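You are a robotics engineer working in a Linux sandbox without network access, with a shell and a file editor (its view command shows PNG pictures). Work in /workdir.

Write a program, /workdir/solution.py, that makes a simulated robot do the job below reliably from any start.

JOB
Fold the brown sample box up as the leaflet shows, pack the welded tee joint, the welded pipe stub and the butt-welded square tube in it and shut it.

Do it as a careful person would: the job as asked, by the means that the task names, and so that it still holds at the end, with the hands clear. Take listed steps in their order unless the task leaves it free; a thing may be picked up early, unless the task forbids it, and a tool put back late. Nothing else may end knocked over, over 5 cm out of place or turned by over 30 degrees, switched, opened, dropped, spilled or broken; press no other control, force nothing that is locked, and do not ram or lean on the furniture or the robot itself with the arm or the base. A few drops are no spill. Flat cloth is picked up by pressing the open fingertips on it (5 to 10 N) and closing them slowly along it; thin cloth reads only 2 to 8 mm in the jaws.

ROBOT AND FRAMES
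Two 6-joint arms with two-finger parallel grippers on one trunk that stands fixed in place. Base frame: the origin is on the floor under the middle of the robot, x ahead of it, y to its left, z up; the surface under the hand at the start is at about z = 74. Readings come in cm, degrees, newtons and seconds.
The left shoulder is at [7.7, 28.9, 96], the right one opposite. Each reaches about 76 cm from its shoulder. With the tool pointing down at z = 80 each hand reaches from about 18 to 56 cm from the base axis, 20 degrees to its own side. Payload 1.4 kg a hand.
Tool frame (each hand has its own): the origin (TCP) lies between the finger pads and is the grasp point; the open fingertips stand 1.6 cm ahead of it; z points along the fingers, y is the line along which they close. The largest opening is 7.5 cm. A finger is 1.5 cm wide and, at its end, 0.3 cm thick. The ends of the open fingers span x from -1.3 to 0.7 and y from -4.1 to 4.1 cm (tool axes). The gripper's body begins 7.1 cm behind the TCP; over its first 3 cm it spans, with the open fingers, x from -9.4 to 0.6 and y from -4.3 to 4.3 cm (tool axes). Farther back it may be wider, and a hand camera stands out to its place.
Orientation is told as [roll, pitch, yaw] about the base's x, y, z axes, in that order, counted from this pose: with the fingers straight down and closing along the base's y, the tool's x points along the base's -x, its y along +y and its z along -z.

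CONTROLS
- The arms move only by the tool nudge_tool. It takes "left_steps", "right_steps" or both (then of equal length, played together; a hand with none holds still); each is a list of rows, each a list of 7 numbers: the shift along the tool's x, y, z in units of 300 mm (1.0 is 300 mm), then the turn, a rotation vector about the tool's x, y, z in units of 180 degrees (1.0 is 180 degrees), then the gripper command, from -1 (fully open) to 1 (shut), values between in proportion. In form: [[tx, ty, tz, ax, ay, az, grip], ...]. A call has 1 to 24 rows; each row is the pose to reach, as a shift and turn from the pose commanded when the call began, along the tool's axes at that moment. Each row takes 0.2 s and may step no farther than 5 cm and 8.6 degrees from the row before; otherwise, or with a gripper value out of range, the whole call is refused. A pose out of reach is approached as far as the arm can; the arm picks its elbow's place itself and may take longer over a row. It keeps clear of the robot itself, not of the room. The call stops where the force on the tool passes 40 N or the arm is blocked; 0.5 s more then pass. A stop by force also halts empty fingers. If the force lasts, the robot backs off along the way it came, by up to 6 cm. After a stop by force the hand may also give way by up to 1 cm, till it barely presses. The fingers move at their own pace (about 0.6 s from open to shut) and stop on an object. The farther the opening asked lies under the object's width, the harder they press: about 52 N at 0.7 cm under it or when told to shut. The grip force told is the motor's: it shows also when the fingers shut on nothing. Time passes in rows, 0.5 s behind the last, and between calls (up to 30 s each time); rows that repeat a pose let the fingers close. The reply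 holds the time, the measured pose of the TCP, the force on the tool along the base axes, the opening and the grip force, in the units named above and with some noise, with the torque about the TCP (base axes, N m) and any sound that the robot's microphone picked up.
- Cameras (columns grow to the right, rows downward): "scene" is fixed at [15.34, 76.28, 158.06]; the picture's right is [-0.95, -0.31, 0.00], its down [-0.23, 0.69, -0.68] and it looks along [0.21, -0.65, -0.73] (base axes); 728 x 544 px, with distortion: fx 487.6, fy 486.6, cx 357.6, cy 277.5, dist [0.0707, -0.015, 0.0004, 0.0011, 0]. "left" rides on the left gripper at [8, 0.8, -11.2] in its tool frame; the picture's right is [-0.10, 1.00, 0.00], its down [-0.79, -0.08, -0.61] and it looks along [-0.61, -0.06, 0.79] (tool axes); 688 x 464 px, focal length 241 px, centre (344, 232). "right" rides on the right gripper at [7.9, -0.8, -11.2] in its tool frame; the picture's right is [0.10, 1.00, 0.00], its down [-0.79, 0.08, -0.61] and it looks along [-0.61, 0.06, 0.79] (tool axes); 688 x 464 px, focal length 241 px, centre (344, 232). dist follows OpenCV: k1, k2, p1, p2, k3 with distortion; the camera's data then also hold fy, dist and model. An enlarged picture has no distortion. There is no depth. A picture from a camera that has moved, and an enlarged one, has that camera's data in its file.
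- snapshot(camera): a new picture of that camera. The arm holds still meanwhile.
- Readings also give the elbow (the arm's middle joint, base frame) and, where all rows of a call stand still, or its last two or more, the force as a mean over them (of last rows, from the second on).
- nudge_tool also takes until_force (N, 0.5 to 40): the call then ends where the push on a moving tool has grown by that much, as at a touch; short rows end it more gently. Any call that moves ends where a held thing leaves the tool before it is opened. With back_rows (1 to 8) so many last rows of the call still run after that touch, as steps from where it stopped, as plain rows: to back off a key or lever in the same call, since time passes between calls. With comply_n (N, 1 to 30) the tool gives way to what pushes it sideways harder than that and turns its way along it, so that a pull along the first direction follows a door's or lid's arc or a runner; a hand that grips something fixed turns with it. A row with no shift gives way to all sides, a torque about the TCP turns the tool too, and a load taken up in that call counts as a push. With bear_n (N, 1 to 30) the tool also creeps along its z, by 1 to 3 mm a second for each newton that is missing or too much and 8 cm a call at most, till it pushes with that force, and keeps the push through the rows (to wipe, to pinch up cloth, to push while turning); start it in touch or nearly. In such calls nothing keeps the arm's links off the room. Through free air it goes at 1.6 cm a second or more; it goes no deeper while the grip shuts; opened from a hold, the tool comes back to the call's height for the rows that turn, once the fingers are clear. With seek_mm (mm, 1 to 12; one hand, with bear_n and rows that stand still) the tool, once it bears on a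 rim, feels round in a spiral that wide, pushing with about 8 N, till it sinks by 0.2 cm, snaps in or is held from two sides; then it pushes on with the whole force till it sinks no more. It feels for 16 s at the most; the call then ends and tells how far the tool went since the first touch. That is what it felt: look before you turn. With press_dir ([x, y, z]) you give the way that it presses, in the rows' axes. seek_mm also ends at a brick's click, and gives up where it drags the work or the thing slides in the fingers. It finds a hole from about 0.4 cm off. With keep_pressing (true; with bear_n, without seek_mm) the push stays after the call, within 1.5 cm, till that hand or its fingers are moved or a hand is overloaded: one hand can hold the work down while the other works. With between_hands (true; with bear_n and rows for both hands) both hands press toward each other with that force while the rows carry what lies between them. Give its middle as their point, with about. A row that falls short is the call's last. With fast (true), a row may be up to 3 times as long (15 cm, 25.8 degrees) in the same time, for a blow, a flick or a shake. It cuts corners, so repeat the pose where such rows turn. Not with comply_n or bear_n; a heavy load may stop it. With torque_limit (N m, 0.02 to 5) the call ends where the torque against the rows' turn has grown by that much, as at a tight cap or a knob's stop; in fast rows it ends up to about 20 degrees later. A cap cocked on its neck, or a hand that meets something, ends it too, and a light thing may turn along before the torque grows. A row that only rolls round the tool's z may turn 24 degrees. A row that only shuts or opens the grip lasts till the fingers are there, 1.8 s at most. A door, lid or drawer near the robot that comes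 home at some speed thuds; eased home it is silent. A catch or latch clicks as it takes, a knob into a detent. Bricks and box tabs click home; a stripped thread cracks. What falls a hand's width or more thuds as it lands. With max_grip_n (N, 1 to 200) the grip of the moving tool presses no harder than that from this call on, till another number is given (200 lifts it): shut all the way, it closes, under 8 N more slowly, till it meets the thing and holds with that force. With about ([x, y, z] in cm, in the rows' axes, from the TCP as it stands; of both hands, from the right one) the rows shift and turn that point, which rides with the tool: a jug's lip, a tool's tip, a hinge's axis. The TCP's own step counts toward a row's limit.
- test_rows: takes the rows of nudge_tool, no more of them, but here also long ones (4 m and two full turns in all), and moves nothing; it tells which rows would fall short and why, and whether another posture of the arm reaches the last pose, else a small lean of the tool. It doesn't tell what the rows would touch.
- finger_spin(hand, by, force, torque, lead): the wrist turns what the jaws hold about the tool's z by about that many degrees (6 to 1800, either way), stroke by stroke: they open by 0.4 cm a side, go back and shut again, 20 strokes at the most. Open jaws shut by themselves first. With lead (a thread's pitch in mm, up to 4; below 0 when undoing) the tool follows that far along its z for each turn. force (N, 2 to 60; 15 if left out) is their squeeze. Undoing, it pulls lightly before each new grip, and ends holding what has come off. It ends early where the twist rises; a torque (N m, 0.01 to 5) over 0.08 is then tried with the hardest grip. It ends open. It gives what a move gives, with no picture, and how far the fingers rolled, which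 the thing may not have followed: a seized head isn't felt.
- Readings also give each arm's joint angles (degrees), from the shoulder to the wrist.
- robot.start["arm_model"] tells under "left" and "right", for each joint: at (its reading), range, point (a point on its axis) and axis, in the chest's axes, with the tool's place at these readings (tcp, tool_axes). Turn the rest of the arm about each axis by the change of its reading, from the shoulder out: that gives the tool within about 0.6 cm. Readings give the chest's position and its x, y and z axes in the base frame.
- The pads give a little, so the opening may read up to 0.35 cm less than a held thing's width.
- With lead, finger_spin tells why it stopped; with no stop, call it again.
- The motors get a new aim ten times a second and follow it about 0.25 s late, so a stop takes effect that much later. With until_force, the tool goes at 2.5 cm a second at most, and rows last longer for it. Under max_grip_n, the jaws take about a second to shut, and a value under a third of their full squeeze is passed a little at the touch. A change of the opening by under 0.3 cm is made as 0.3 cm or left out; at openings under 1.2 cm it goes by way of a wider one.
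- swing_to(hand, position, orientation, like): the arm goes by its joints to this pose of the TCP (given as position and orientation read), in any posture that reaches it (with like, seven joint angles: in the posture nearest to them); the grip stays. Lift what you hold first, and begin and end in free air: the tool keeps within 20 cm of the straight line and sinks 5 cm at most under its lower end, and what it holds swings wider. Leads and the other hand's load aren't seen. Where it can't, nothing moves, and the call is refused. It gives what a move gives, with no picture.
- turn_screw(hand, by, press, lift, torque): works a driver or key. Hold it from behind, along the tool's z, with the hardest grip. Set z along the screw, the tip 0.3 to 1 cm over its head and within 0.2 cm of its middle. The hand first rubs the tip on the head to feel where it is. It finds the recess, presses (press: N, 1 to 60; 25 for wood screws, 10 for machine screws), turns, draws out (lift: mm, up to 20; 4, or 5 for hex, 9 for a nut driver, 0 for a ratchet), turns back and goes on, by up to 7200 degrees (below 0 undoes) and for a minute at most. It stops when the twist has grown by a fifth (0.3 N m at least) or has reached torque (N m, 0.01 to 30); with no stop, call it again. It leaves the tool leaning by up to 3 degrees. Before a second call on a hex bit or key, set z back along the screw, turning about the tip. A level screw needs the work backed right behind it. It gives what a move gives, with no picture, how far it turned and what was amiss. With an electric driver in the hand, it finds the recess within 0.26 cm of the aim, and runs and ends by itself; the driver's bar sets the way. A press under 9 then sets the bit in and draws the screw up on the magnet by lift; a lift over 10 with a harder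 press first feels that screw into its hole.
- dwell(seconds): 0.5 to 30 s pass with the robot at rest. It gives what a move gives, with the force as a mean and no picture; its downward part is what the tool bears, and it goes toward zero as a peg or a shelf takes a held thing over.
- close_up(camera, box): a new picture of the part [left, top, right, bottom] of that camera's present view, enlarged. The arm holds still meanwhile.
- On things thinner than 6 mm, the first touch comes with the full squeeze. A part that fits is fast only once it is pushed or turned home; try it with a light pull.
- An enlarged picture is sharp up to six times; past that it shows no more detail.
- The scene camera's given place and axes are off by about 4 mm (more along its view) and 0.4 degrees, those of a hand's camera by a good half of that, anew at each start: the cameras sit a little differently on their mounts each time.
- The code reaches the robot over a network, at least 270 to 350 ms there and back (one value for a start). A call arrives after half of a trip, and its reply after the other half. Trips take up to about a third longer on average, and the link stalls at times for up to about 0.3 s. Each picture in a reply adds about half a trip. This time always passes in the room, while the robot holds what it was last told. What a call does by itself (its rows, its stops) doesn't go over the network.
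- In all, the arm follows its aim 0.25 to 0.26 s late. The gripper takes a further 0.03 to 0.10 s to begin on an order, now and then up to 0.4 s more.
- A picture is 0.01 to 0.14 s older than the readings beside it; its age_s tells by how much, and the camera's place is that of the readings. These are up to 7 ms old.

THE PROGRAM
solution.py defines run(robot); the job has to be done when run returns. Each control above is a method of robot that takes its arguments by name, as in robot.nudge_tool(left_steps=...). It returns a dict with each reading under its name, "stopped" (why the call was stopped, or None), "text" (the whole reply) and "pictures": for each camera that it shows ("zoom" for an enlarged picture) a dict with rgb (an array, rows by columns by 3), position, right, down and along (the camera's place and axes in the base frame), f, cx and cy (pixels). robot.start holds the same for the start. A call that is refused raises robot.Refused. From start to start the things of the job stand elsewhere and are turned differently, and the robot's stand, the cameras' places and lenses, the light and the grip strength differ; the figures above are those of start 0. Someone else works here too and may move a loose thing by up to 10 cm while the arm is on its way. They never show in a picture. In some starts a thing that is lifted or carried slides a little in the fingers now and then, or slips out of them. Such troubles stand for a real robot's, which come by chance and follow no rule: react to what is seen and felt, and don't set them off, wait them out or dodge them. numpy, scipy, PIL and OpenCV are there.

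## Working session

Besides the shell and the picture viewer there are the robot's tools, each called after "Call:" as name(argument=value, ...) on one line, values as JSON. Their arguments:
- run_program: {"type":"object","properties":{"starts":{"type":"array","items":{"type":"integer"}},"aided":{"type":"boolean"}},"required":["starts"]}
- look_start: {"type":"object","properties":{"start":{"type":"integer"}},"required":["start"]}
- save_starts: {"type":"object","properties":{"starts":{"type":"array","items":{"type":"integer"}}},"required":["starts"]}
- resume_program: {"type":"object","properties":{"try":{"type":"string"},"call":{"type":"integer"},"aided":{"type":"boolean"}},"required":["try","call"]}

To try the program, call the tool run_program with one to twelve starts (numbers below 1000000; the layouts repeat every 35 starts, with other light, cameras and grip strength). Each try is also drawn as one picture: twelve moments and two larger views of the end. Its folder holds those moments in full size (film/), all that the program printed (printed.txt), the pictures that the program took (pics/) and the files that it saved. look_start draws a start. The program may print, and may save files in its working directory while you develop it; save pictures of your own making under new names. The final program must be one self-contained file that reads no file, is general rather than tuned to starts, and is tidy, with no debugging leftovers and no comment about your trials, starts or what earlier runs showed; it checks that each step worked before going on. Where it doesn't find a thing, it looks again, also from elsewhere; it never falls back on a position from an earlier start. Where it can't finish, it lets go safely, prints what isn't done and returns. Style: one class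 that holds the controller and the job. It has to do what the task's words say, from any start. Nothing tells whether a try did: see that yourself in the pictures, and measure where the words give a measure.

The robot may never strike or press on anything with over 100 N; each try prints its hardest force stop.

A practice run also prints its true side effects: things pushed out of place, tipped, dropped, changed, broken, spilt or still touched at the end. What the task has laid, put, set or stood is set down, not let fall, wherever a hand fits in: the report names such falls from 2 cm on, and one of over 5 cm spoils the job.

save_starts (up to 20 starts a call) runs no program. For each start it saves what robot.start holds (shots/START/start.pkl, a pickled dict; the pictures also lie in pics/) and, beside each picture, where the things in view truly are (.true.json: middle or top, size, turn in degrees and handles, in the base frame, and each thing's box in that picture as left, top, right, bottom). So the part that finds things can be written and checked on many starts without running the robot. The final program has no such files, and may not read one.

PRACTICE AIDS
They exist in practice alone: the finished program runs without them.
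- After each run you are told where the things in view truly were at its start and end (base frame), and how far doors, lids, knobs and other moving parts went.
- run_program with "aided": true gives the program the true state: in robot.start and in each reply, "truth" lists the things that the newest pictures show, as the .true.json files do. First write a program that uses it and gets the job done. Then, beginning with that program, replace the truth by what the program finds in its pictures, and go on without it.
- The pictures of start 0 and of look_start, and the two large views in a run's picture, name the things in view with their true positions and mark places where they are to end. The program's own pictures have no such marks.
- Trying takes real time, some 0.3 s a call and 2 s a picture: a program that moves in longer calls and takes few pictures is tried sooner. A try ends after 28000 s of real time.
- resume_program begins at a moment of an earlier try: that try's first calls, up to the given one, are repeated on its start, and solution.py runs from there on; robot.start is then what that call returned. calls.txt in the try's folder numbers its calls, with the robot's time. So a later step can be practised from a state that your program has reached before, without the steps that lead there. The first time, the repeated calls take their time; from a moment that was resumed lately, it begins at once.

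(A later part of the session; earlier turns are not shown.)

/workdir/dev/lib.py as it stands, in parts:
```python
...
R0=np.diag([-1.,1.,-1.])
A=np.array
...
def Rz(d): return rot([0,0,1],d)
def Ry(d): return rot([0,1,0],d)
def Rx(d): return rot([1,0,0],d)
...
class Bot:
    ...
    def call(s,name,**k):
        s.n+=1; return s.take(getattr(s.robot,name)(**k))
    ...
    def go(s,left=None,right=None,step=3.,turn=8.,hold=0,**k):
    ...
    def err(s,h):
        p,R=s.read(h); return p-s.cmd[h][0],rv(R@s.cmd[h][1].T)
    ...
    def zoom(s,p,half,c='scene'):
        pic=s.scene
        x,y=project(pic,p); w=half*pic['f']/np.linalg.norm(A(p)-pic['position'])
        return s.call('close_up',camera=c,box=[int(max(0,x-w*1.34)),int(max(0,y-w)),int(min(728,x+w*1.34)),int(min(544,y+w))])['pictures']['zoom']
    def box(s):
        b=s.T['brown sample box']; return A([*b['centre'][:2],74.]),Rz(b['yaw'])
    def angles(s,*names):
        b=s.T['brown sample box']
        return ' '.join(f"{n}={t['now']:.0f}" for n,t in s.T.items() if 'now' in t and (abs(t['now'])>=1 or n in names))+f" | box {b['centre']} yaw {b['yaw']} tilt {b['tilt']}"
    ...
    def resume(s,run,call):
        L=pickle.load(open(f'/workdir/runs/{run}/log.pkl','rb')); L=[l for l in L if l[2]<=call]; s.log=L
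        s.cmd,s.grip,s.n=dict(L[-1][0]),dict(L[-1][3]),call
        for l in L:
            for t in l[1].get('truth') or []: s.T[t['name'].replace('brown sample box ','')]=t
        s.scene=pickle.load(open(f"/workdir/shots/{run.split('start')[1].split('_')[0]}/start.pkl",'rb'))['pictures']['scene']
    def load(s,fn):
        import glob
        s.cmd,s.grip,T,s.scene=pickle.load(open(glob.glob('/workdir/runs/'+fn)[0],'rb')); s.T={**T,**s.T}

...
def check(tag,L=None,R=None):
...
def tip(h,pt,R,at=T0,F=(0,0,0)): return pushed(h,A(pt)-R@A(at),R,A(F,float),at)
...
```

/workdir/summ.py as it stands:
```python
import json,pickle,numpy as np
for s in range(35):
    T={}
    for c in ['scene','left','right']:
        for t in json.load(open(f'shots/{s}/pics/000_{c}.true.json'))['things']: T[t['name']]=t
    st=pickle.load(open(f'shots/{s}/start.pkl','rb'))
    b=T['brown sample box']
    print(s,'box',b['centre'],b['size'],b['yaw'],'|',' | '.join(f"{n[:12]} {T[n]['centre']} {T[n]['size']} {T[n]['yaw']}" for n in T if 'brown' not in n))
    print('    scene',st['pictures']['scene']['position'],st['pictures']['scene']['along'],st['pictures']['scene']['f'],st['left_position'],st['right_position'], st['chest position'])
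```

```bash
cd /workdir; cat solution.py; cat dev/dry.py; cat dev/cam.py; python summ.py
```

```text
import sys; sys.path.insert(0,'/workdir/dev')
from lib import *
def run(robot):
    b=Bot(robot); b.resume('015_start13',15)
    o,Q=b.box()
    P=lambda u,v,h: o+Q@[u,v,h]
    R=Q@Ry(-26)@Rx(-25)@Rz(-90)@R0; at=(0,-3.75,1.6)
    f=lambda u,h,R=R: tip('left',P(u,4,h),R,at)
    def rep(t):
        x=Q.T@(tipat(b,'left',at)-o); print(b.n,t,x,Q.T@b.force('left',at),A(b.last['left_force']),b.angles()[:50]); return x
    for u,h in ((-13.6,-2.3),(-13,-2.3),(-12.6,-1),(-12.2,0),(-11.8,1),(-11.4,2),(-15,1),(-11,2),(-10,2.5),(-15,2),(-9,2.5),(-14,2.5),(-8,2.5),(-14,2.5)):
        b.go(left=[f(u,h)],step=.5,hold=2); rep((u,h))
    b.call('dwell',seconds=20); rep('wait')
    b.zoom(P(-10,0,0),14); b.snap('left')
"""Kinematic dry run of solution.py: python3 dev/dry.py START [state glob]"""
import sys,json,os,runpy; sys.path.insert(0,'/workdir/dev')
from lib import *
class Mock:
    class Refused(Exception): pass
    def __init__(s,n,state=None):
        s.start=pickle.load(open(f'/workdir/shots/{n%35}/start.pkl','rb')); T={}
        for c in ['scene','left','right']:
            for t in json.load(open(f'/workdir/shots/{n%35}/pics/000_{c}.true.json'))['things']: T[t['name']]=t
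        s.start['truth']=list(T.values()); s.r=dict(s.start); s.r['text']=''
        s.c={h:(A(s.start[h+'_position']),rpy2R(s.start[h+'_orientation'])) for h in HANDS}
        if state:
            import glob
            s.c,_,T,_=pickle.load(open(glob.glob('/workdir/runs/'+state)[0],'rb')); s.r['truth']=s.start['truth']=list(T.values())
    def nudge_tool(s,**k):
        for h in HANDS:
            if h+'_steps' in k:
                r=A(k[h+'_steps'][-1]); p,R=s.c[h]; s.c[h]=(p+R@r[:3]*30,R@Rot.from_rotvec(r[3:6]*180,degrees=True).as_matrix())
                s.r[h+'_gripper_width']=3.75*(1-r[6])
            s.r[h+'_position']=list(s.c[h][0]); s.r[h+'_orientation']=list(R2rpy(s.c[h][1]))
        return dict(s.r)
    def snapshot(s,camera): return dict(s.r)
    def close_up(s,camera,box): return {**s.r,'pictures':{'zoom':s.r['pictures'][camera]}}
    def dwell(s,seconds): return dict(s.r)
os.makedirs('/tmp/dry',exist_ok=True); os.chdir('/tmp/dry')
runpy.run_path('/workdir/solution.py')['run'](Mock(int(sys.argv[1]),*sys.argv[2:]))
import numpy as np, cv2
def project(pic,P):
    P=np.asarray(P,float); d=P-np.asarray(pic['position'])
    z=d@pic['along']; x=d@pic['right']/z; y=d@pic['down']/z
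    if 'dist' in pic:
        k1,k2,p1,p2,k3=pic['dist']; r2=x*x+y*y; g=1+k1*r2+k2*r2*r2+k3*r2**3
        x,y=x*g+2*p1*x*y+p2*(r2+2*x*x), y*g+p1*(r2+2*y*y)+2*p2*x*y
    return np.stack([pic['f']*x+pic['cx'],pic.get('fy',pic['f'])*y+pic['cy']],-1)
def rect(pic,c,a,ur,vr,k,z=74.3):
    U,V=np.meshgrid(np.arange(ur[0],ur[1],1/k),np.arange(vr[1],vr[0],-1/k))
    X=c[0]+np.cos(a)*U-np.sin(a)*V; Y=c[1]+np.sin(a)*U+np.cos(a)*V
    p=project(pic,np.stack([X,Y,0*X+z],-1)).astype(np.float32)-0.5
    return cv2.remap(pic['rgb'],p[...,0],p[...,1],cv2.INTER_CUBIC)
0 box [45.0, 12.1, 74.1] [20.3, 17.3, 0.3] 19.0 | welded tee j [67.2, -31.7, 75.3] [7.0, 4.4, 2.7] 175.0 | welded pipe  [40.8, -13.9, 75.3] [4.6, 4.6, 2.7] -170.0 | butt-welded  [31.2, -9.7, 75.2] [8.0, 2.5, 2.5] -178.0
    scene [ 15.34  76.28 158.06] [ 0.2132 -0.648  -0.7312] 487.6 [31.96, 9.38, 95.3] [30.6, -13.36, 95.25] [-0.0, 0.02, 95.98]
1 box [34.3, -0.2, 74.1] [20.3, 17.3, 0.3] 8.0 | welded tee j [49.1, -22.4, 75.3] [7.0, 4.4, 2.7] 132.0 | welded pipe  [28.5, -28.1, 75.3] [4.6, 4.6, 2.7] -40.0 | butt-welded  [53.1, -33.5, 75.2] [8.0, 2.5, 2.5] 65.0
    scene [ 10.66  77.19 185.32] [ 0.2085 -0.5881 -0.7815] 672.1 [27.24, 0.43, 95.27] [33.41, -27.45, 95.16] [0.0, 0.0, 95.98]
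2 box [37.4, 23.5, 74.1] [20.3, 17.3, 0.3] -20.0 | welded tee j [30.6, -8.6, 75.3] [7.0, 4.4, 2.7] -131.0 | welded pipe  [50.5, -7.1, 75.3] [4.6, 4.6, 2.7] -112.0 | butt-welded  [52.9, -17.0, 75.2] [8.0, 2.5, 2.5] 20.0
    scene [ -3.83  90.3  139.25] [ 0.4161 -0.7058 -0.5734] 590.8 [36.27, 15.81, 95.19] [36.04, -16.39, 95.06] [-0.01, -0.0, 96.0]
3 box [45.4, 25.4, 74.1] [20.3, 17.3, 0.3] 3.0 | welded tee j [39.1, -3.7, 75.3] [7.0, 4.4, 2.7] 15.0 | welded pipe  [27.7, -14.8, 75.3] [4.6, 4.6, 2.7] -42.0 | butt-welded  [49.7, -12.2, 75.2] [8.0, 2.5, 2.5] 101.0
    scene [  5.92  97.42 182.44] [ 0.3034 -0.5659 -0.7666] 698.6 [35.24, 26.1, 97.36] [26.11, -7.63, 101.68] [-0.0, 0.0, 96.01]
4 box [39.6, 5.4, 74.1] [20.3, 17.3, 0.3] -14.0 | welded tee j [52.7, -20.7, 75.3] [7.0, 4.4, 2.7] -139.0 | welded pipe  [39.6, -27.1, 75.3] [4.6, 4.6, 2.7] 174.0 | butt-welded  [56.2, -36.1, 75.2] [8.0, 2.5, 2.5] -174.0
    scene [ 23.44 -23.75 177.27] [ 0.2492  0.1911 -0.9494] 553.5 [32.45, 8.02, 95.15] [35.58, -27.43, 95.23] [-0.01, 0.0, 95.98]
5 box [48.1, 9.2, 74.1] [20.3, 17.3, 0.3] 30.0 | welded tee j [44.5, -28.7, 75.3] [7.0, 4.4, 2.7] -102.0 | welded pipe  [36.4, -13.2, 75.3] [4.6, 4.6, 2.7] 15.0 | butt-welded  [58.3, -18.6, 75.2] [8.0, 2.5, 2.5] -45.0
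    scene [  3.55  65.15 149.37] [ 0.4434 -0.5005 -0.7436] 546.2 [31.81, 9.79, 97.97] [34.42, -24.33, 97.26] [0.0, -0.0, 96.01]
6 box [48.2, 16.5, 74.1] [20.3, 17.3, 0.3] -1.0 | welded tee j [50.6, -26.8, 75.3] [7.0, 4.4, 2.7] 55.0 | welded pipe  [53.2, -17.4, 75.3] [4.6, 4.6, 2.7] 161.0 | butt-welded  [59.9, -14.4, 75.2] [8.0, 2.5, 2.5] -98.0
    scene [ 21.66  67.77 156.43] [ 0.3211 -0.5298 -0.785 ] 509.6 [30.09, 14.47, 100.74] [34.84, -18.12, 95.11] [-0.01, -0.02, 96.0]
7 box [41.3, 24.6, 74.1] [20.3, 17.3, 0.3] -12.0 | welded tee j [40.1, -5.0, 75.3] [7.0, 4.4, 2.7] 147.0 | welded pipe  [46.6, -19.1, 75.3] [4.6, 4.6, 2.7] 73.0 | butt-welded  [55.8, 0.1, 75.2] [8.0, 2.5, 2.5] -148.0
    scene [ 25.75  85.49 150.11] [ 0.1719 -0.6451 -0.7445] 520.4 [28.82, 16.82, 98.68] [27.05, -3.32, 95.14] [-0.02, 0.0, 95.99]
8 box [49.2, 24.8, 74.1] [20.3, 17.3, 0.3] 0.0 | welded tee j [39.8, -1.1, 75.3] [7.0, 4.4, 2.7] -92.0 | welded pipe  [52.6, -6.5, 75.3] [4.6, 4.6, 2.7] -59.0 | butt-welded  [66.0, -3.2, 75.2] [8.0, 2.5, 2.5] -84.0
    scene [ -4.69 123.51 210.12] [ 0.2922 -0.6009 -0.744 ] 732.5 [36.87, 27.59, 95.12] [32.47, -7.83, 95.16] [0.01, 0.01, 96.02]
9 box [35.6, 9.2, 74.1] [20.3, 17.3, 0.3] -14.0 | welded tee j [23.0, -17.2, 75.3] [7.0, 4.4, 2.7] 88.0 | welded pipe  [39.8, -23.7, 75.3] [4.6, 4.6, 2.7] 111.0 | butt-welded  [56.2, -15.7, 75.2] [8.0, 2.5, 2.5] 33.0
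    scene [  9.05  83.45 137.14] [ 0.2497 -0.7528 -0.609 ] 638.5 [31.74, 9.94, 95.31] [28.51, -17.43, 99.84] [0.0, -0.01, 95.98]
10 box [51.1, 27.8, 74.1] [20.3, 17.3, 0.3] 23.0 | welded tee j [34.3, 1.6, 75.3] [7.0, 4.4, 2.7] 12.0 | welded pipe  [50.4, -2.6, 75.3] [4.6, 4.6, 2.7] 61.0 | butt-welded  [58.5, -12.6, 75.2] [8.0, 2.5, 2.5] 23.0
    scene [ 36.34  98.94 142.15] [ 0.1171 -0.7523 -0.6483] 499.1 [29.43, 26.41, 97.75] [29.35, -41.2, 98.28] [0.02, -0.02, 96.0]
11 box [30.2, 24.7, 74.1] [20.3, 17.3, 0.3] -26.0 | welded tee j [23.7, -9.2, 75.3] [7.0, 4.4, 2.7] 70.0 | welded pipe  [37.1, -10.4, 75.3] [4.6, 4.6, 2.7] -17.0 | butt-welded  [55.5, -5.4, 75.2] [8.0, 2.5, 2.5] 164.0
    scene [ 18.36  87.98 150.17] [ 0.1558 -0.6499 -0.7439] 588.2 [35.86, 25.89, 97.83] [29.26, -41.16, 94.83] [-0.01, 0.0, 96.0]
12 box [40.8, 12.8, 74.1] [20.3, 17.3, 0.3] -10.0 | welded tee j [42.1, -14.3, 75.3] [7.0, 4.4, 2.7] 132.0 | welded pipe  [45.4, -24.5, 75.3] [4.6, 4.6, 2.7] -77.0 | butt-welded  [60.8, -10.2, 75.2] [8.0, 2.5, 2.5] 28.0
    scene [ 30.88  67.51 156.41] [ 0.152  -0.5905 -0.7926] 474.2 [26.64, 6.39, 97.81] [32.53, -22.14, 95.14] [0.02, 0.02, 96.01]
13 box [52.3, 3.7, 74.1] [20.3, 17.3, 0.3] 29.0 | welded tee j [38.1, -26.2, 75.3] [7.0, 4.4, 2.7] 75.0 | welded pipe  [50.8, -27.3, 75.3] [4.6, 4.6, 2.7] -44.0 | butt-welded  [65.4, -27.0, 75.2] [8.0, 2.5, 2.5] 91.0
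    scene [ 14.45  71.72 147.19] [ 0.3883 -0.6292 -0.6733] 523.2 [32.51, 7.15, 95.33] [32.07, -23.03, 100.0] [0.01, 0.01, 95.99]
14 box [49.4, 20.5, 74.1] [20.3, 17.3, 0.3] 2.0 | welded tee j [31.2, -8.2, 75.3] [7.0, 4.4, 2.7] 126.0 | welded pipe  [42.7, -20.9, 75.3] [4.6, 4.6, 2.7] 171.0 | butt-welded  [51.3, -7.1, 75.2] [8.0, 2.5, 2.5] 165.0
    scene [ 19.89  90.32 136.13] [ 0.1983 -0.7476 -0.6339] 618.3 [38.15, 24.71, 95.23] [25.34, -9.99, 101.64] [0.0, -0.01, 95.99]
15 box [40.2, 6.5, 74.1] [20.3, 17.3, 0.3] -11.0 | welded tee j [39.1, -28.0, 75.3] [7.0, 4.4, 2.7] 118.0 | welded pipe  [62.6, -14.6, 75.3] [4.6, 4.6, 2.7] 179.0 | butt-welded  [51.8, -19.0, 75.2] [8.0, 2.5, 2.5] -27.0
    scene [ 10.2   59.08 155.39] [ 0.2914 -0.5274 -0.7981] 634.0 [32.63, 7.67, 95.1] [29.73, -15.2, 100.67] [0.02, 0.0, 96.01]
16 box [48.1, 8.1, 74.1] [20.3, 17.3, 0.3] 27.0 | welded tee j [39.9, -20.3, 75.3] [7.0, 4.4, 2.7] 166.0 | welded pipe  [53.9, -31.5, 75.3] [4.6, 4.6, 2.7] 44.0 | butt-welded  [65.5, -16.7, 75.2] [8.0, 2.5, 2.5] 52.0
    scene [ 30.28  74.42 150.76] [ 0.2036 -0.6647 -0.7188] 476.7 [26.77, 5.67, 95.26] [34.53, -19.18, 95.24] [0.0, 0.01, 96.0]
17 box [38.9, 22.6, 74.1] [20.3, 17.3, 0.3] 23.0 | welded tee j [23.5, -1.2, 75.3] [7.0, 4.4, 2.7] -41.0 | welded pipe  [43.9, -21.0, 75.3] [4.6, 4.6, 2.7] -164.0 | butt-welded  [42.2, -5.5, 75.2] [8.0, 2.5, 2.5] -73.0
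    scene [ -8.99  80.46 147.82] [ 0.3565 -0.583  -0.7301] 601.1 [34.78, 18.49, 95.14] [32.14, -8.28, 95.06] [-0.0, -0.0, 95.99]
18 box [53.2, 20.3, 74.1] [20.3, 17.3, 0.3] 18.0 | welded tee j [42.3, -7.0, 75.3] [7.0, 4.4, 2.7] 79.0 | welded pipe  [51.9, -9.2, 75.3] [4.6, 4.6, 2.7] 162.0 | butt-welded  [68.2, -15.1, 75.2] [8.0, 2.5, 2.5] 142.0
    scene [ 20.31  86.8  145.26] [ 0.3505 -0.6543 -0.6701] 501.3 [35.44, 17.66, 95.13] [31.08, -11.65, 95.17] [0.0, -0.0, 96.01]
19 box [41.9, 10.0, 74.1] [20.3, 17.3, 0.3] -15.0 | welded tee j [45.1, -23.8, 75.3] [7.0, 4.4, 2.7] 89.0 | welded pipe  [31.9, -15.8, 75.3] [4.6, 4.6, 2.7] 160.0 | butt-welded  [27.2, -26.2, 75.2] [8.0, 2.5, 2.5] -94.0
    scene [ 16.96  79.16 149.32] [ 0.1805 -0.7141 -0.6764] 562.2 [26.93, 4.32, 95.23] [37.44, -24.49, 95.11] [-0.01, -0.02, 96.01]
20 box [47.0, 24.4, 74.1] [20.3, 17.3, 0.3] -5.0 | welded tee j [40.0, -11.8, 75.3] [7.0, 4.4, 2.7] 22.0 | welded pipe  [49.3, -4.5, 75.3] [4.6, 4.6, 2.7] 110.0 | butt-welded  [39.3, -0.1, 75.2] [8.0, 2.5, 2.5] 4.0
    scene [-19.56 134.38 196.73] [ 0.3512 -0.6462 -0.6775] 732.5 [33.25, 21.27, 98.09] [26.41, -6.72, 97.2] [-0.0, 0.0, 96.0]
21 box [48.4, 22.2, 74.1] [20.3, 17.3, 0.3] 28.0 | welded tee j [47.3, -21.0, 75.3] [7.0, 4.4, 2.7] -120.0 | welded pipe  [55.4, -4.5, 75.3] [4.6, 4.6, 2.7] 96.0 | butt-welded  [61.2, -15.5, 75.2] [8.0, 2.5, 2.5] 90.0
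    scene [-19.19  98.56 167.18] [ 0.4548 -0.6077 -0.651 ] 700.7 [37.18, 24.8, 95.2] [30.74, -13.03, 95.16] [-0.01, -0.0, 96.0]
22 box [48.7, 20.4, 74.1] [20.3, 17.3, 0.3] 6.0 | welded tee j [35.9, -21.1, 75.3] [7.0, 4.4, 2.7] -105.0 | welded pipe  [41.6, -9.5, 75.3] [4.6, 4.6, 2.7] -83.0 | butt-welded  [52.4, -11.7, 75.2] [8.0, 2.5, 2.5] -49.0
    scene [ -4.16  79.8  144.01] [ 0.3864 -0.6455 -0.6588] 638.2 [30.81, 12.84, 99.0] [31.06, -12.35, 98.48] [0.01, -0.0, 95.99]
23 box [52.2, 18.6, 74.1] [20.3, 17.3, 0.3] 21.0 | welded tee j [36.6, -6.1, 75.3] [7.0, 4.4, 2.7] 64.0 | welded pipe  [52.8, -9.5, 75.3] [4.6, 4.6, 2.7] 87.0 | butt-welded  [58.8, -23.0, 75.2] [8.0, 2.5, 2.5] 98.0
    scene [ 35.07  92.19 137.28] [ 0.1273 -0.7853 -0.6059] 511.9 [31.55, 11.01, 98.55] [30.81, -12.67, 99.76] [-0.0, -0.02, 96.01]
24 box [39.5, 25.9, 74.1] [20.3, 17.3, 0.3] 36.0 | welded tee j [26.4, -4.6, 75.3] [7.0, 4.4, 2.7] -80.0 | welded pipe  [44.4, -5.4, 75.3] [4.6, 4.6, 2.7] 114.0 | butt-welded  [48.2, -15.1, 75.2] [8.0, 2.5, 2.5] 86.0
    scene [ -0.96 105.47 183.52] [ 0.2511 -0.6113 -0.7505] 653.8 [32.5, 22.53, 95.21] [28.1, -43.36, 95.16] [0.01, 0.01, 96.0]
25 box [32.6, 17.4, 74.1] [20.3, 17.3, 0.3] -2.0 | welded tee j [57.5, -19.2, 75.3] [7.0, 4.4, 2.7] -103.0 | welded pipe  [35.9, -9.4, 75.3] [4.6, 4.6, 2.7] 73.0 | butt-welded  [48.1, -8.3, 75.2] [8.0, 2.5, 2.5] -148.0
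    scene [ 18.53 119.88 156.31] [ 0.1806 -0.7998 -0.5725] 732.5 [35.69, 17.23, 95.21] [30.7, -13.1, 95.16] [0.01, -0.01, 96.02]
26 box [35.0, 22.6, 74.1] [20.3, 17.3, 0.3] -4.0 | welded tee j [26.3, -4.1, 75.3] [7.0, 4.4, 2.7] 26.0 | welded pipe  [44.6, -12.2, 75.3] [4.6, 4.6, 2.7] -165.0 | butt-welded  [64.7, -12.4, 75.2] [8.0, 2.5, 2.5] 131.0
    scene [-17.52 114.16 169.06] [ 0.3431 -0.7084 -0.6168] 732.5 [31.46, 23.62, 95.13] [26.79, -5.68, 99.88] [-0.0, 0.02, 96.01]
27 box [42.6, 14.8, 74.1] [20.3, 17.3, 0.3] 8.0 | welded tee j [27.0, -19.1, 75.3] [7.0, 4.4, 2.7] 24.0 | welded pipe  [38.2, -19.8, 75.3] [4.6, 4.6, 2.7] 172.0 | butt-welded  [48.7, -13.4, 75.2] [8.0, 2.5, 2.5] 116.0
    scene [  3.    83.64 143.6 ] [ 0.288  -0.7151 -0.6369] 573.0 [25.7, 8.84, 102.08] [35.43, -17.11, 95.35] [0.0, -0.0, 96.02]
28 box [46.1, 21.1, 74.1] [20.3, 17.3, 0.3] -14.0 | welded tee j [41.4, -16.7, 75.3] [7.0, 4.4, 2.7] 133.0 | welded pipe  [54.7, -4.0, 75.3] [4.6, 4.6, 2.7] -143.0 | butt-welded  [65.3, -7.9, 75.2] [8.0, 2.5, 2.5] -168.0
    scene [ 36.85  82.84 153.35] [ 0.1646 -0.6367 -0.7533] 512.6 [33.98, 20.58, 95.08] [25.4, -9.76, 101.16] [0.01, -0.01, 95.99]
29 box [41.8, 4.2, 74.1] [20.3, 17.3, 0.3] 25.0 | welded tee j [33.0, -28.8, 75.3] [7.0, 4.4, 2.7] -169.0 | welded pipe  [36.0, -20.3, 75.3] [4.6, 4.6, 2.7] 166.0 | butt-welded  [28.7, -19.2, 75.2] [8.0, 2.5, 2.5] -78.0
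    scene [ 12.68  65.94 154.05] [ 0.2113 -0.5725 -0.7922] 612.4 [27.22, 2.24, 95.16] [30.35, -25.14, 100.25] [0.0, 0.01, 96.01]
30 box [48.3, 17.2, 74.1] [20.3, 17.3, 0.3] -13.0 | welded tee j [65.5, -6.8, 75.3] [7.0, 4.4, 2.7] 141.0 | welded pipe  [42.2, -10.1, 75.3] [4.6, 4.6, 2.7] -165.0 | butt-welded  [51.6, -18.6, 75.2] [8.0, 2.5, 2.5] 100.0
    scene [ 19.69  77.21 150.37] [ 0.3048 -0.6291 -0.715 ] 553.9 [33.99, 20.09, 95.24] [31.36, -11.15, 98.75] [0.01, 0.0, 95.99]
31 box [47.9, 16.3, 74.1] [20.3, 17.3, 0.3] -16.0 | welded tee j [54.1, -23.9, 75.3] [7.0, 4.4, 2.7] -20.0 | welded pipe  [42.3, -12.7, 75.3] [4.6, 4.6, 2.7] 5.0 | butt-welded  [56.1, -13.7, 75.2] [8.0, 2.5, 2.5] 108.0
    scene [-20.87 131.86 186.14] [ 0.3935 -0.6966 -0.5999] 732.5 [30.2, 14.24, 99.55] [26.17, -46.43, 95.13] [0.0, -0.01, 95.99]
32 box [47.2, 19.4, 74.1] [20.3, 17.3, 0.3] -173.0 | welded tee j [50.0, -26.0, 75.3] [7.0, 4.4, 2.7] 45.0 | welded pipe  [31.3, -13.0, 75.3] [4.6, 4.6, 2.7] 53.0 | butt-welded  [62.9, -25.3, 75.2] [8.0, 2.5, 2.5] 83.0
    scene [-17.18  59.32 190.05] [ 0.4626 -0.4265 -0.7773] 732.5 [31.64, 10.87, 95.28] [28.5, -17.25, 101.31] [0.01, -0.01, 95.99]
33 box [42.9, 15.8, 74.1] [20.3, 17.3, 0.3] -27.0 | welded tee j [47.8, -15.5, 75.3] [7.0, 4.4, 2.7] -82.0 | welded pipe  [65.5, -8.9, 75.3] [4.6, 4.6, 2.7] -48.0 | butt-welded  [62.5, -23.0, 75.2] [8.0, 2.5, 2.5] 25.0
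    scene [ 29.04  78.79 152.14] [ 0.223  -0.661  -0.7165] 510.2 [35.99, 16.19, 95.19] [29.97, -14.78, 98.32] [0.02, 0.0, 96.01]
34 box [37.8, 10.7, 74.1] [20.3, 17.3, 0.3] 25.0 | welded tee j [43.9, -27.7, 75.3] [7.0, 4.4, 2.7] 82.0 | welded pipe  [28.6, -17.5, 75.3] [4.6, 4.6, 2.7] -83.0 | butt-welded  [49.9, -19.0, 75.2] [8.0, 2.5, 2.5] 168.0
    scene [ 24.65  77.94 151.64] [ 0.203  -0.6442 -0.7374] 497.2 [32.38, 8.24, 95.14] [29.47, -15.64, 102.43] [-0.01, -0.01, 96.0]
```

View /workdir/start0/pics/000_scene.png

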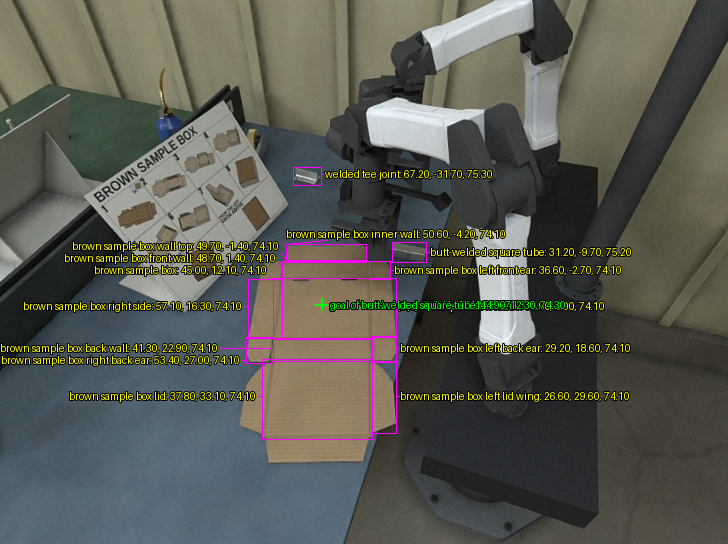

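```bash
cd /workdir; python -c "
import json
d=json.load(open('shots/0/pics/000_scene.true.json'))
print({k:v for k,v in d.items() if k!='things'})
for t in d['things']: print(t)
"; cat runs/016_start13/printed.txt; ls runs/016_start13 runs/016_start13/pics; ls pics dev
```

```text
{'time_s': 0.0}
{'name': 'brown sample box', 'centre': [45.0, 12.1, 74.1], 'size': [20.3, 17.3, 0.3], 'yaw': 19.0, 'tilt': 0, 'foot_top_z': [74.0, 74.3], 'box': [273, 278, 371, 339]}
{'name': 'welded tee joint', 'centre': [67.2, -31.7, 75.3], 'size': [7.0, 4.4, 2.7], 'yaw': 175.0, 'tilt': 0, 'foot_top_z': [74.0, 76.7], 'box': [293, 167, 321, 185]}
{'name': 'brown sample box inside', 'top': [44.9, 12.3, 74.3], 'size': [17.6, 13.6], 'yaw': 19.0}
{'name': 'welded pipe stub', 'centre': [40.8, -13.9, 75.3], 'size': [4.6, 4.6, 2.7], 'yaw': -170.0, 'tilt': 0, 'foot_top_z': [74.0, 76.7]}
{'name': 'butt-welded square tube', 'centre': [31.2, -9.7, 75.2], 'size': [8.0, 2.5, 2.5], 'yaw': -178.0, 'tilt': 0, 'foot_top_z': [74.0, 76.5], 'box': [392, 242, 426, 262]}
{'name': 'brown sample box left side', 'centre': [32.9, 8.0, 74.1], 'moves': 'turns', 'axis': [-0.33, 0.95, 0.0], 'pivot': [35.4, 8.8, 74.1], 'now': 0.0, 'shut_open': [90.0, 0.0], 'box': [369, 278, 396, 337]}
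{'name': 'brown sample box left back ear', 'centre': [29.2, 18.6, 74.1], 'handles': [[29.5, 21.1, 74.1]], 'moves': 'turns', 'axis': [0.95, 0.33, 0.0], 'pivot': [30.1, 15.8, 74.1], 'now': 0.0, 'shut_open': [90.0, 0.0], 'box': [372, 336, 396, 362]}
{'name': 'brown sample box left front ear', 'centre': [36.6, -2.7, 74.1], 'handles': [[38.3, -4.5, 74.1]], 'moves': 'turns', 'axis': [-0.95, -0.33, 0.0], 'pivot': [35.5, 0.1, 74.1], 'now': -0.0, 'shut_open': [90.0, 0.0], 'box': [369, 261, 390, 279]}
{'name': 'brown sample box back wall', 'centre': [41.3, 22.9, 74.1], 'moves': 'turns', 'axis': [0.95, 0.33, 0.0], 'pivot': [42.2, 20.3, 74.1], 'now': -0.0, 'shut_open': [90.0, 0.0], 'box': [271, 338, 371, 361]}
{'name': 'brown sample box front wall', 'centre': [48.7, 1.4, 74.1], 'moves': 'turns', 'axis': [-0.95, -0.33, 0.0], 'pivot': [47.8, 4.0, 74.1], 'now': -0.0, 'shut_open': [90.0, 0.0], 'box': [282, 261, 369, 278]}
{'name': 'brown sample box wall top', 'centre': [49.7, -1.4, 74.1], 'moves': 'turns', 'axis': [-0.95, -0.33, 0.0], 'pivot': [49.5, -1.1, 74.1], 'now': -0.0, 'shut_open': [90.0, 0.0], 'box': [285, 260, 366, 262]}
{'name': 'brown sample box left lid wing', 'centre': [26.6, 29.6, 74.1], 'handles': [[24.6, 30.2, 74.1]], 'moves': 'turns', 'axis': [-0.33, 0.95, 0.0], 'pivot': [28.6, 29.9, 74.1], 'now': 0.0, 'shut_open': [90.0, 0.0], 'box': [369, 361, 396, 433]}
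{'name': 'brown sample box inner wall', 'centre': [50.6, -4.2, 74.1], 'handles': [[51.2, -5.9, 74.1]], 'moves': 'turns', 'axis': [-0.95, -0.33, 0.0], 'pivot': [49.8, -1.7, 74.1], 'now': -0.0, 'shut_open': [90.0, 0.0], 'box': [286, 244, 366, 261]}
{'name': 'brown sample box lid', 'centre': [37.8, 33.1, 74.1], 'moves': 'turns', 'axis': [0.95, 0.33, 0.0], 'pivot': [40.5, 25.3, 74.1], 'now': 0.0, 'shut_open': [90.0, 0.0], 'box': [262, 359, 372, 439]}
{'name': 'brown sample box right side', 'centre': [57.1, 16.3, 74.1], 'moves': 'turns', 'axis': [0.33, -0.95, 0.0], 'pivot': [54.6, 15.4, 74.1], 'now': 0.0, 'shut_open': [90.0, 0.0], 'box': [248, 279, 282, 338]}
{'name': 'brown sample box right back ear', 'centre': [53.4, 27.0, 74.1], 'handles': [[52.3, 29.0, 74.1]], 'moves': 'turns', 'axis': [0.95, 0.33, 0.0], 'pivot': [54.5, 24.2, 74.1], 'now': 0.0, 'shut_open': [90.0, 0.0], 'box': [246, 337, 273, 363]}
16 (-13.6, -2.3) [-14.26   4.45  -2.41] [ 2.4  -1.5  -4.71] [-1.8  0.1  1.5]  | box [43.6, 2.7, 74.1] yaw 1.0 tilt 0
17 (-13, -2.3) [-14.14   4.53  -2.59] [ 2.95 -1.53 -4.78] [-3.2 -0.1  0.6]  | box [43.6, 2.7, 74.1] yaw 1.0 tilt 0
18 (-12.6, -1) [-13.97   4.82  -1.77] [ 1.28 -0.04  0.95] [-2.   0.3 -2.8] left side=7 | box [43.7, 2.7, 74.2] yaw 0.0 tilt 0
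19 (-12.2, 0) [-13.9    5.26  -1.02] [ 1.53 -0.55  0.92] [-0.9  0.5 -3.4] left side=8 front wall=1 back wall=-1 right front 
20 (-11.8, 1) [-13.8    5.59  -0.25] [ 1.73 -0.76  1.36] [-2.5  0.8 -3.4] left side=10 front wall=2 back wall=-2 left front 
21 (-11.4, 2) [-13.79   5.81   0.44] [ 1.7  -0.72  2.76] [-1.2  0.2 -3.6] left side=10 front wall=2 back wall=-2 left front 
22 (-15, 1) [-14.97   4.32   1.07] [ 0.89 -1.01 -2.59] [ 1.6 -0.6 -0.7] left front ear=1 right front ear=1 lid=-1 | box [4
23 (-11, 2) [-10.89   4.21   2.28] [ 1.23 -1.47 -3.9 ] [0.4 1.2 0.6] left front ear=1 right front ear=1 | box [44.1, 2.
24 (-10, 2.5) [-9.96  4.29  2.75] [ 1.27 -1.43 -3.83] [-1.2 -0.2  0.5] left front ear=1 right front ear=1 | box [44.1, 2.
25 (-15, 2) [-14.92   4.35   2.14] [ 1.25 -1.4  -3.62] [ 0.8 -0.2 -0.5] left front ear=1 right front ear=1 | box [44.1, 2.
26 (-9, 2.5) [-8.95  4.34  2.73] [ 1.1  -1.29 -3.42] [-1.3  0.4  1. ] left front ear=1 right front ear=1 | box [44.1, 2.
27 (-14, 2.5) [-13.85   4.36   2.48] [-0.   -0.24 -0.27] [ 1.3  0.2 -0.1] left front ear=1 right front ear=1 | box [44.1, 2.
28 (-8, 2.5) [-7.9   4.33  2.78] [ 1.11 -1.33 -3.5 ] [-0.7  0.3  0.4] left front ear=1 right front ear=1 | box [44.1, 2.
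29 (-14, 2.5) [-13.84   4.32   2.52] [ 0.18 -0.43 -0.73] [ 1.5 -0.4 -0.6] left front ear=1 right front ear=1 | box [44.1, 2.
30 wait [-13.87   4.31   2.52] [ 0.25 -0.45 -0.86] [ 1.5  0.1 -0.7] left front ear=1 right front ear=1 | box [44.1, 2.
runs/016_start13:
calls.txt
film
film.png
log.pkl
pics
printed.txt
solution.py

runs/016_start13/pics:
047_zoom.json
047_zoom.png
048_left.json
048_left.png
dev:
__pycache__
cam.py
dry.py
geom.py
gview.py
kin.py
lib.py
poses.pkl

pics:
```

View /workdir/start0/pics/000_left.png

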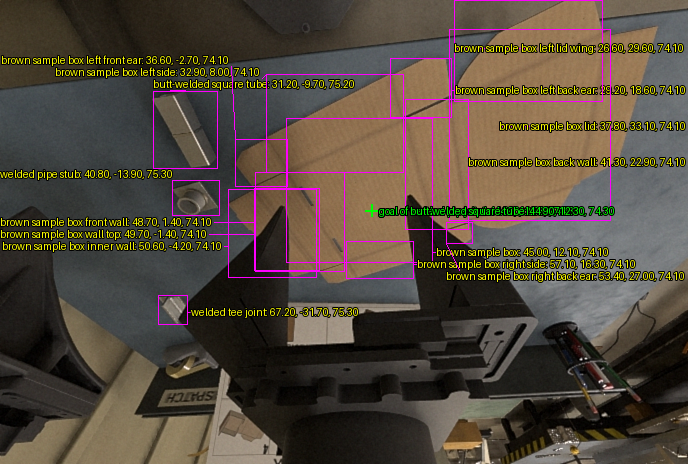

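```bash
cd /workdir; cat runs/015_start13/solution.py; cat runs/014_start13/solution.py; cut -c1-110 runs/015_start13/calls.txt | head -24; head -c 1800 runs/014_start13/printed.txt
```

```text
import sys; sys.path.insert(0,'/workdir/dev')
from lib import *
def run(robot):
    b=Bot(robot); b.cmd=dict(pickle.load(open('/workdir/runs/014_start13/log.pkl','rb'))[6][0]); b.n=7
    b.scene=pickle.load(open('/workdir/shots/13/start.pkl','rb'))['pictures']['scene']
    b.go(**{h:[(b.read(h)[0]+[2,0,2],b.read(h)[1]),(b.read(h)[0]+[4,0,10],)] for h in HANDS}); b.st('','left'); b.st('','right')
    for h in HANDS: b.cmd[h]=b.read(h)
    b.snap('scene'); print(b.angles())
    o,Q=b.box()
    P=lambda u,v,h: o+Q@[u,v,h]
    RR=Rz(45)@Ry(-28)@R0
    R=Q@Ry(-26)@Rx(-25)@Rz(-90)@R0; at=(0,-3.75,1.6)
    f=lambda u,h,R=R: tip('left',P(u,4,h),R,at)
    b.go(left=[(*f(-16.8,8),7.5),f(-16.8,-2.3)],right=[tip('right',P(0,-5,8),RR)])
    z=land(b,{'right':(P(0,-5,.3),RR,T0,0)})['right']; b.go(right=[tip('right',z,RR,T0,(0,0,-8))],step=1)
    b.snap('scene'); b.save()
    def rep(t):
        x=Q.T@(tipat(b,'left',at)-o); print(b.n,t,x,Q.T@b.force('left',at),b.angles()); return x
    for u,h in ((-14.3,-2.3),(-14.3,-1),(-14.3,0),(-14.5,1),(-14,2),(-13.5,2.5),(-12,3),(-11,3),(-15,3)):
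        b.go(left=[f(u,h)],step=.5,hold=2); rep((u,h))
    b.call('dwell',seconds=20); rep('wait')
    b.zoom(P(-10,0,0),14); b.save()
import sys; sys.path.insert(0,'/workdir/dev')
from lib import *
def run(robot):
    b=Bot(robot); b.scene=robot.start['pictures']['scene']
    b.go(left=[([32,25,95],R0)])
    drag(b,(43.3,3),0,{'left':(0,17),'right':(0,-11)},{'left':Rx(-10)@Ry(-15)@R0,'right':Rx(15)@Ry(-25)@R0})
    b.snap('scene'); print(b.angles())
    o,Q=b.box()
    P=lambda u,v,h: o+Q@[u,v,h]
    RR=Rz(45)@Ry(-28)@R0
    R=Q@Ry(-26)@Rx(-25)@Rz(-90)@R0; at=(0,-3.75,1.6)
    f=lambda u,h,R=R: tip('left',P(u,4,h),R,at)
    b.go(left=[(*f(-16.8,8),7.5),f(-16.8,-2.3)],right=[tip('right',P(0,-5,8),RR)])
    z=land(b,{'right':(P(0,-5,.3),RR,T0,0)})['right']; b.go(right=[tip('right',z,RR,T0,(0,0,-8))],step=1)
    b.snap('scene'); b.save()
    def rep(t):
        x=Q.T@(tipat(b,'left',at)-o); print(b.n,t,x,Q.T@b.force('left',at),b.angles()); return x
    for u,h in ((-14.3,-2.3),(-14.3,-1),(-14.3,0),(-14.5,1),(-14,2),(-13.5,2.5),(-12,3),(-11,3),(-15,3)):
        b.go(left=[f(u,h)],step=.5,hold=2); rep((u,h))
    b.call('dwell',seconds=20); rep('wait')
    b.zoom(P(-10,0,0),14); b.save()
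1 1.9 s nudge_tool
2 5.2 s nudge_tool
3 6.8 s nudge_tool
4 8.9 s nudge_tool
5 14.2 s nudge_tool
6 19.4 s nudge_tool
7 24.6 s nudge_tool
8 26.4 s nudge_tool
9 26.8 s snapshot
10 31.2 s nudge_tool
11 32.7 s nudge_tool
12 34.7 s nudge_tool
13 36.4 s nudge_tool
14 36.6 s snapshot
15 39.1 s nudge_tool
16 40.9 s nudge_tool
17 42.5 s nudge_tool
18 44.4 s nudge_tool
19 46.2 s nudge_tool
20 47.9 s nudge_tool
21 49.9 s nudge_tool
22 51.6 s nudge_tool
23 54.5 s nudge_tool
24 75.4 s dwell
drag [52.4  3.7 74. ] 29.0 [array([44.2 , 18.62, 74.09]), array([57.94, -5.75, 74.98])]
drag [48.5  3.3 74. ] 19.0 [array([43.  , 20.12, 74.04]), array([43.82, -8.05, 74.91])]
drag [44.9  2.9 74. ] 6.0 [array([43.73, 21.04, 74.06]), array([35.25, -6.13, 74.83])]
NOTE 7 right hand out of reach, approached as far as the arm can: row 21 (row 21: the arm would meet the robot's body; short by 0.3 cm and 0.0 degrees)
Traceback (most recent call last):
  File "solution.py", line 6, in run
    drag(b,(43.3,3),0,{'left':(0,17),'right':(0,-11)},{'left':Rx(-10)@Ry(-15)@R0,'right':Rx(15)@Ry(-25)@R0})
    ~~~~^^^^^^^^^^^^^^^^^^^^^^^^^^^^^^^^^^^^^^^^^^^^^^^^^^^^^^^^^^^^^^^^^^^^^^^^^^^^^^^^^^^^^^^^^^^^^^^^^^^^
  File "/workdir/dev/lib.py", line 180, in drag
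    b.go(**W,step=4.9,hold=1)
    ~~~~^^^^^^^^^^^^^^^^^^^^^
  File "/workdir/dev/lib.py", line 91, in go
    if not k: raise RuntimeError('stopped')
              ^^^^^^^^^^^^^^^^^^^^^^^^^^^^^
RuntimeError: stopped
```

View /workdir/runs/016_start13/pics/047_zoom.png

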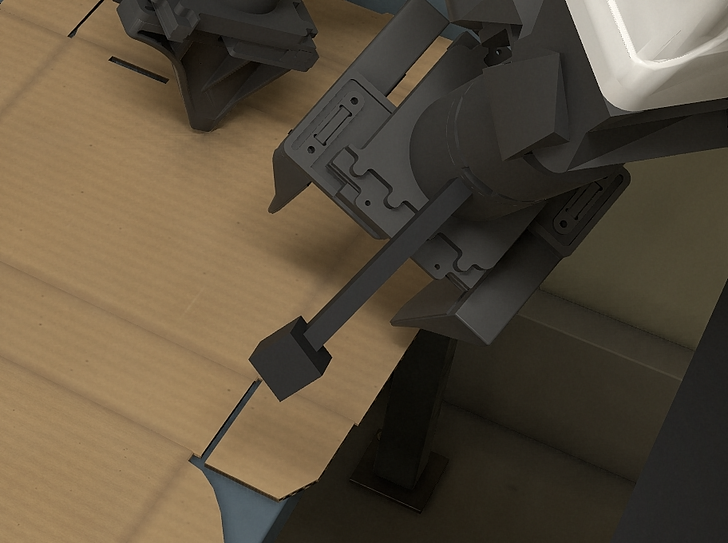

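```bash
cd /workdir; cat > solution.py <<'E'
import sys; sys.path.insert(0,'/workdir/dev')
from lib import *
def run(robot):
    b=Bot(robot); b.resume('015_start13',15)
    o,Q=b.box()
    P=lambda u,v,h: o+Q@[u,v,h]
    H=P(-10.15,4,.15)
    def pose(th,d=3.4,off=0):
        R=Q@Ry(th-90)@Rx(-25)@Rz(-90)@R0
        return H+Q@Ry(th-90)@[off,0,d],R
    def rep(t):
        print(b.n,t,'err',Q.T@b.err('left')[0],Q.T@b.err('left')[1],b.last['left_gripper_width'],b.angles('left side'))
    b.go(left=[(*pose(48,3.4,-1.5),7.5)],step=1,hold=2); rep('in')
    b.go(left=[(*pose(48),7.5)],step=.5,hold=2); rep('in')
    for w in (5,2.5,0):
        b.go(left=[(*pose(48),w)],hold=3); rep(w)
    b.zoom(P(-10,0,0),14)
    b.go(right=[tip('right',P(3,-7,12),Rz(45)@Ry(-28)@R0)])
    for th in (60,75,90):
        b.go(left=[pose(th)],turn=4,hold=2); rep(th)
    b.zoom(P(-10,0,0),14)
    b.go(left=[(*pose(90),7.5)],hold=5); rep('open')
    b.call('dwell',seconds=20); rep('wait')
    b.zoom(P(-10,0,0),14)
E
python - <<'E'
import sys; sys.path.insert(0,'/workdir/dev')
from lib import *
o=A([43.6,2.7,74]);H=o+[-10.15,4,.15]
for th in (40,48,60,90,120,135):
    R=Ry(th-90)@Rx(-25)@Rz(-90)@R0; check(str(th),(H+Ry(th-90)@[0,0,3.4],R,7.5),(*tip('right',o+[0,-5,.3],Rz(45)@Ry(-28)@R0),0))
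E
```

```text
40 l: q[ 60.  37. 157. -65. 113. -53.] m=18 low=-1.2 plat=-0.7 r: q[ 35.  42. 103.   7.  86.  -8.] m=72 low=1.3 plat=16.7 gap=8.9
48 l: q[ 56.  28. 155. -49. 105. -51.] m=20 low=-0.4 plat=1.3 r: q[ 35.  42. 103.   7.  86.  -8.] m=72 low=1.3 plat=16.7 gap=8.3
60 l: q[ 50.  21. 148. -28.  94. -49.] m=27 low=0.7 plat=4.8 r: q[ 35.  42. 103.   7.  86.  -8.] m=72 low=1.3 plat=16.7 gap=6.9
90 l: q[ 36.  28. 121.  16.  70. -51.] m=54 low=3.1 plat=12.6 r: q[ 35.  42. 103.   7.  86.  -8.] m=72 low=1.3 plat=16.7 gap=1.3
120 l: q[ 28.  53.  82.  59.  54. -60.] m=29 low=0.7 plat=17.4 r: q[ 35.  42. 103.   7.  86.  -8.] m=72 low=1.3 plat=16.7 gap=-0.6
135 l: q[ 26.  71.  55.  85.  49. -66.] m=3 low=-0.7 plat=18.6 r: q[ 35.  42. 103.   7.  86.  -8.] m=72 low=1.3 plat=16.7 gap=-0.7
```

Call:
resume_program(try="015_start13", call=15, aided=true)

```text
start 13: the program ran to its end; ended at 82 s after 14 calls; force stops 0; side effects: none; picture: runs/017_start13/film.png
truly, at the start (base frame, cm): brown sample box middle [52.3, 3.7, 74.1], turned 29.0 degrees; welded tee joint middle [38.1, -26.2, 75.3], turned 75.0 degrees; brown sample box inside top [52.2, 3.8, 74.3], turned 29.0 degrees; welded pipe stub middle [50.8, -27.3, 75.3], turned -44.0 degrees; butt-welded square tube middle [65.4, -27.0, 75.2], turned 91.0 degrees; brown sample box left back ear middle [35.6, 7.4, 74.1], turned to 0.0 degrees (shut 90.0, open 0.0); brown sample box left lid wing middle [31.2, 17.7, 74.1], turned to 0.0 degrees (shut 90.0, open 0.0); brown sample box left side middle [41.0, -2.5, 74.1], turned to 0.0 degrees (shut 90.0, open 0.0); brown sample box back wall middle [46.8, 13.6, 74.1], turned to -0.0 degrees (shut 90.0, open 0.0); brown sample box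 lid middle [41.7, 23.1, 74.1], turned to -0.0 degrees (shut 90.0, open 0.0); brown sample box left front ear middle [46.5, -12.3, 74.1], turned to -0.0 degrees (shut 90.0, open 0.0); brown sample box lid flap middle [36.7, 32.2, 74.1], turned to 0.0 degrees (shut 90.0, open 0.0); brown sample box front wall middle [57.7, -6.2, 74.1], turned to -0.0 degrees (shut 90.0, open 0.0); brown sample box right back ear middle [58.1, 19.7, 74.1], turned to 0.0 degrees (shut 90.0, open 0.0); brown sample box right lid wing middle [51.8, 29.0, 74.1], turned to 0.0 degrees (shut 90.0, open 0.0); brown sample box wall top middle [59.2, -8.9, 74.1], turned to -0.0 degrees (shut 90.0, open 0.0)
truly, at the end (base frame, cm): brown sample box middle [47.6, 1.4, 74.2], turned -2.0 degrees; welded tee joint middle [38.1, -26.2, 75.3], turned 75.0 degrees; brown sample box inside top [47.6, 1.5, 74.3], turned -2.0 degrees; welded pipe stub middle [50.8, -27.3, 75.3], turned -44.0 degrees; butt-welded square tube middle [65.4, -27.0, 75.2], turned 91.0 degrees; brown sample box left side middle [35.4, 1.8, 75.9], turned to 41.0 degrees (shut 90.0, open 0.0); brown sample box left back ear middle [35.9, 13.1, 75.9], turned to -0.0 degrees (shut 90.0, open 0.0); brown sample box front wall middle [47.2, -10.0, 74.2], turned to 0.1 degrees (shut 90.0, open 0.0); brown sample box wall top middle [47.1, -12.9, 74.2], turned to 0.1 degrees (shut 90.0, open 0.0); brown sample box back wall middle [48.0, 12.7, 74.2], turned to -0.1 degrees (shut 90.0, open 0.0); brown sample box left front ear middle [35.0, -9.4, 75.9], turned to 0.5 degrees (shut 90.0, open 0.0); brown sample box inner wall middle [46.9, -15.9, 74.2], turned to 0.0 degrees (shut 90.0, open 0.0); brown sample box left lid wing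 middle [36.7, 24.3, 74.2], turned to 0.1 degrees (shut 90.0, open 0.0); brown sample box right front ear middle [60.0, -10.4, 74.2], turned to 0.8 degrees (shut 90.0, open 0.0); brown sample box right side middle [60.4, 0.9, 74.2], turned to 0.2 degrees (shut 90.0, open 0.0); brown sample box lid middle [48.4, 23.5, 74.1], turned to 0.1 degrees (shut 90.0, open 0.0)
truly, parts that move: brown sample box left back ear turns from 90 (shut) to 0 (open) degrees: 0 at the start, 0 to 0 on the way, -0 at the end; brown sample box left lid wing turns from 90 (shut) to 0 (open) degrees: 0 at the start, 0 to 0.1 on the way, 0.1 at the end; brown sample box left side turns from 90 (shut) to 0 (open) degrees: 0 at the start, 0 to 80.4 on the way, 41 at the end; brown sample box back wall turns from 90 (shut) to 0 (open) degrees: -0 at the start, -1.4 to 1.8 on the way, -0.1 at the end; brown sample box lid turns from 90 (shut) to 0 (open) degrees: -0 at the start, -0.1 to 0.1 on the way, 0.1 at the end; brown sample box left front ear turns from 90 (shut) to 0 (open) degrees: -0 at the start, -0 to 0.5 on the way, 0.5 at the end; brown sample box lid flap turns from 90 (shut) to 0 (open) degrees: 0 at the start, 0 to 0 on the way, 0 at the end; brown sample box front wall turns from 90 (shut) to 0 (open) degrees: -0 at the start, -0 to 1 on the way, 0.1 at the end
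WARN call 16 gap 6.9 margin 20 plat 0.1
16 in err [0.22 0.2  0.3 ] [-0.27 -0.2   0.02] 7.5 left side=0 | box [43.6, 2.7, 74.1] yaw 1.0 tilt 0
WARN call 17 gap 7.5 margin 20 plat 0.5
17 in err [-0.32  0.32 -0.25] [ 0.3   0.61 -0.39] 7.5 left side=1 | box [43.6, 2.7, 74.1] yaw 1.0 tilt 0
18 5 err [-0.65  0.75 -0.7 ] [ 1.58  1.72 -0.25] 5.01 left side=5 | box [43.9, 2.7, 74.2] yaw 0.0 tilt 0
19 2.5 err [-0.98  1.23 -0.96] [ 2.15  2.25 -0.15] 2.54 left side=9 front wall=1 back wall=-1 | box [44.3, 2.7, 74.3] yaw -2.0 tilt 1
20 0 err [0.21 0.81 0.65] [ 0.93 -1.77  0.88] 0.22 left side=42 | box [45.2, 2.2, 74.1] yaw -3.0 tilt 0
23 60 err [1.11 0.29 1.08] [ 0.65 -4.01  0.64] 0.21 left side=52 | box [46.0, 1.5, 74.3] yaw -3.0 tilt 1
24 75 err [1.78 0.11 1.61] [ 0.16 -5.41  0.52] 0.21 left side=66 back wall=2 | box [46.4, 1.3, 74.4] yaw -3.0 tilt 2
25 90 err [ 2.16 -0.05  1.93] [-0.35 -5.88 -0.24] 0.19 left side=80 | box [46.4, 1.3, 74.2] yaw -3.0 tilt 1
27 open err [-0.    0.58  0.11] [ 0.7  -0.27  0.03] 7.5 left side=41 | box [47.6, 1.4, 74.2] yaw -2.0 tilt 0
28 wait err [0.06 0.49 0.13] [ 0.5  -0.45  0.01] 7.5 left side=41 | box [47.6, 1.4, 74.2] yaw -2.0 tilt 0
```

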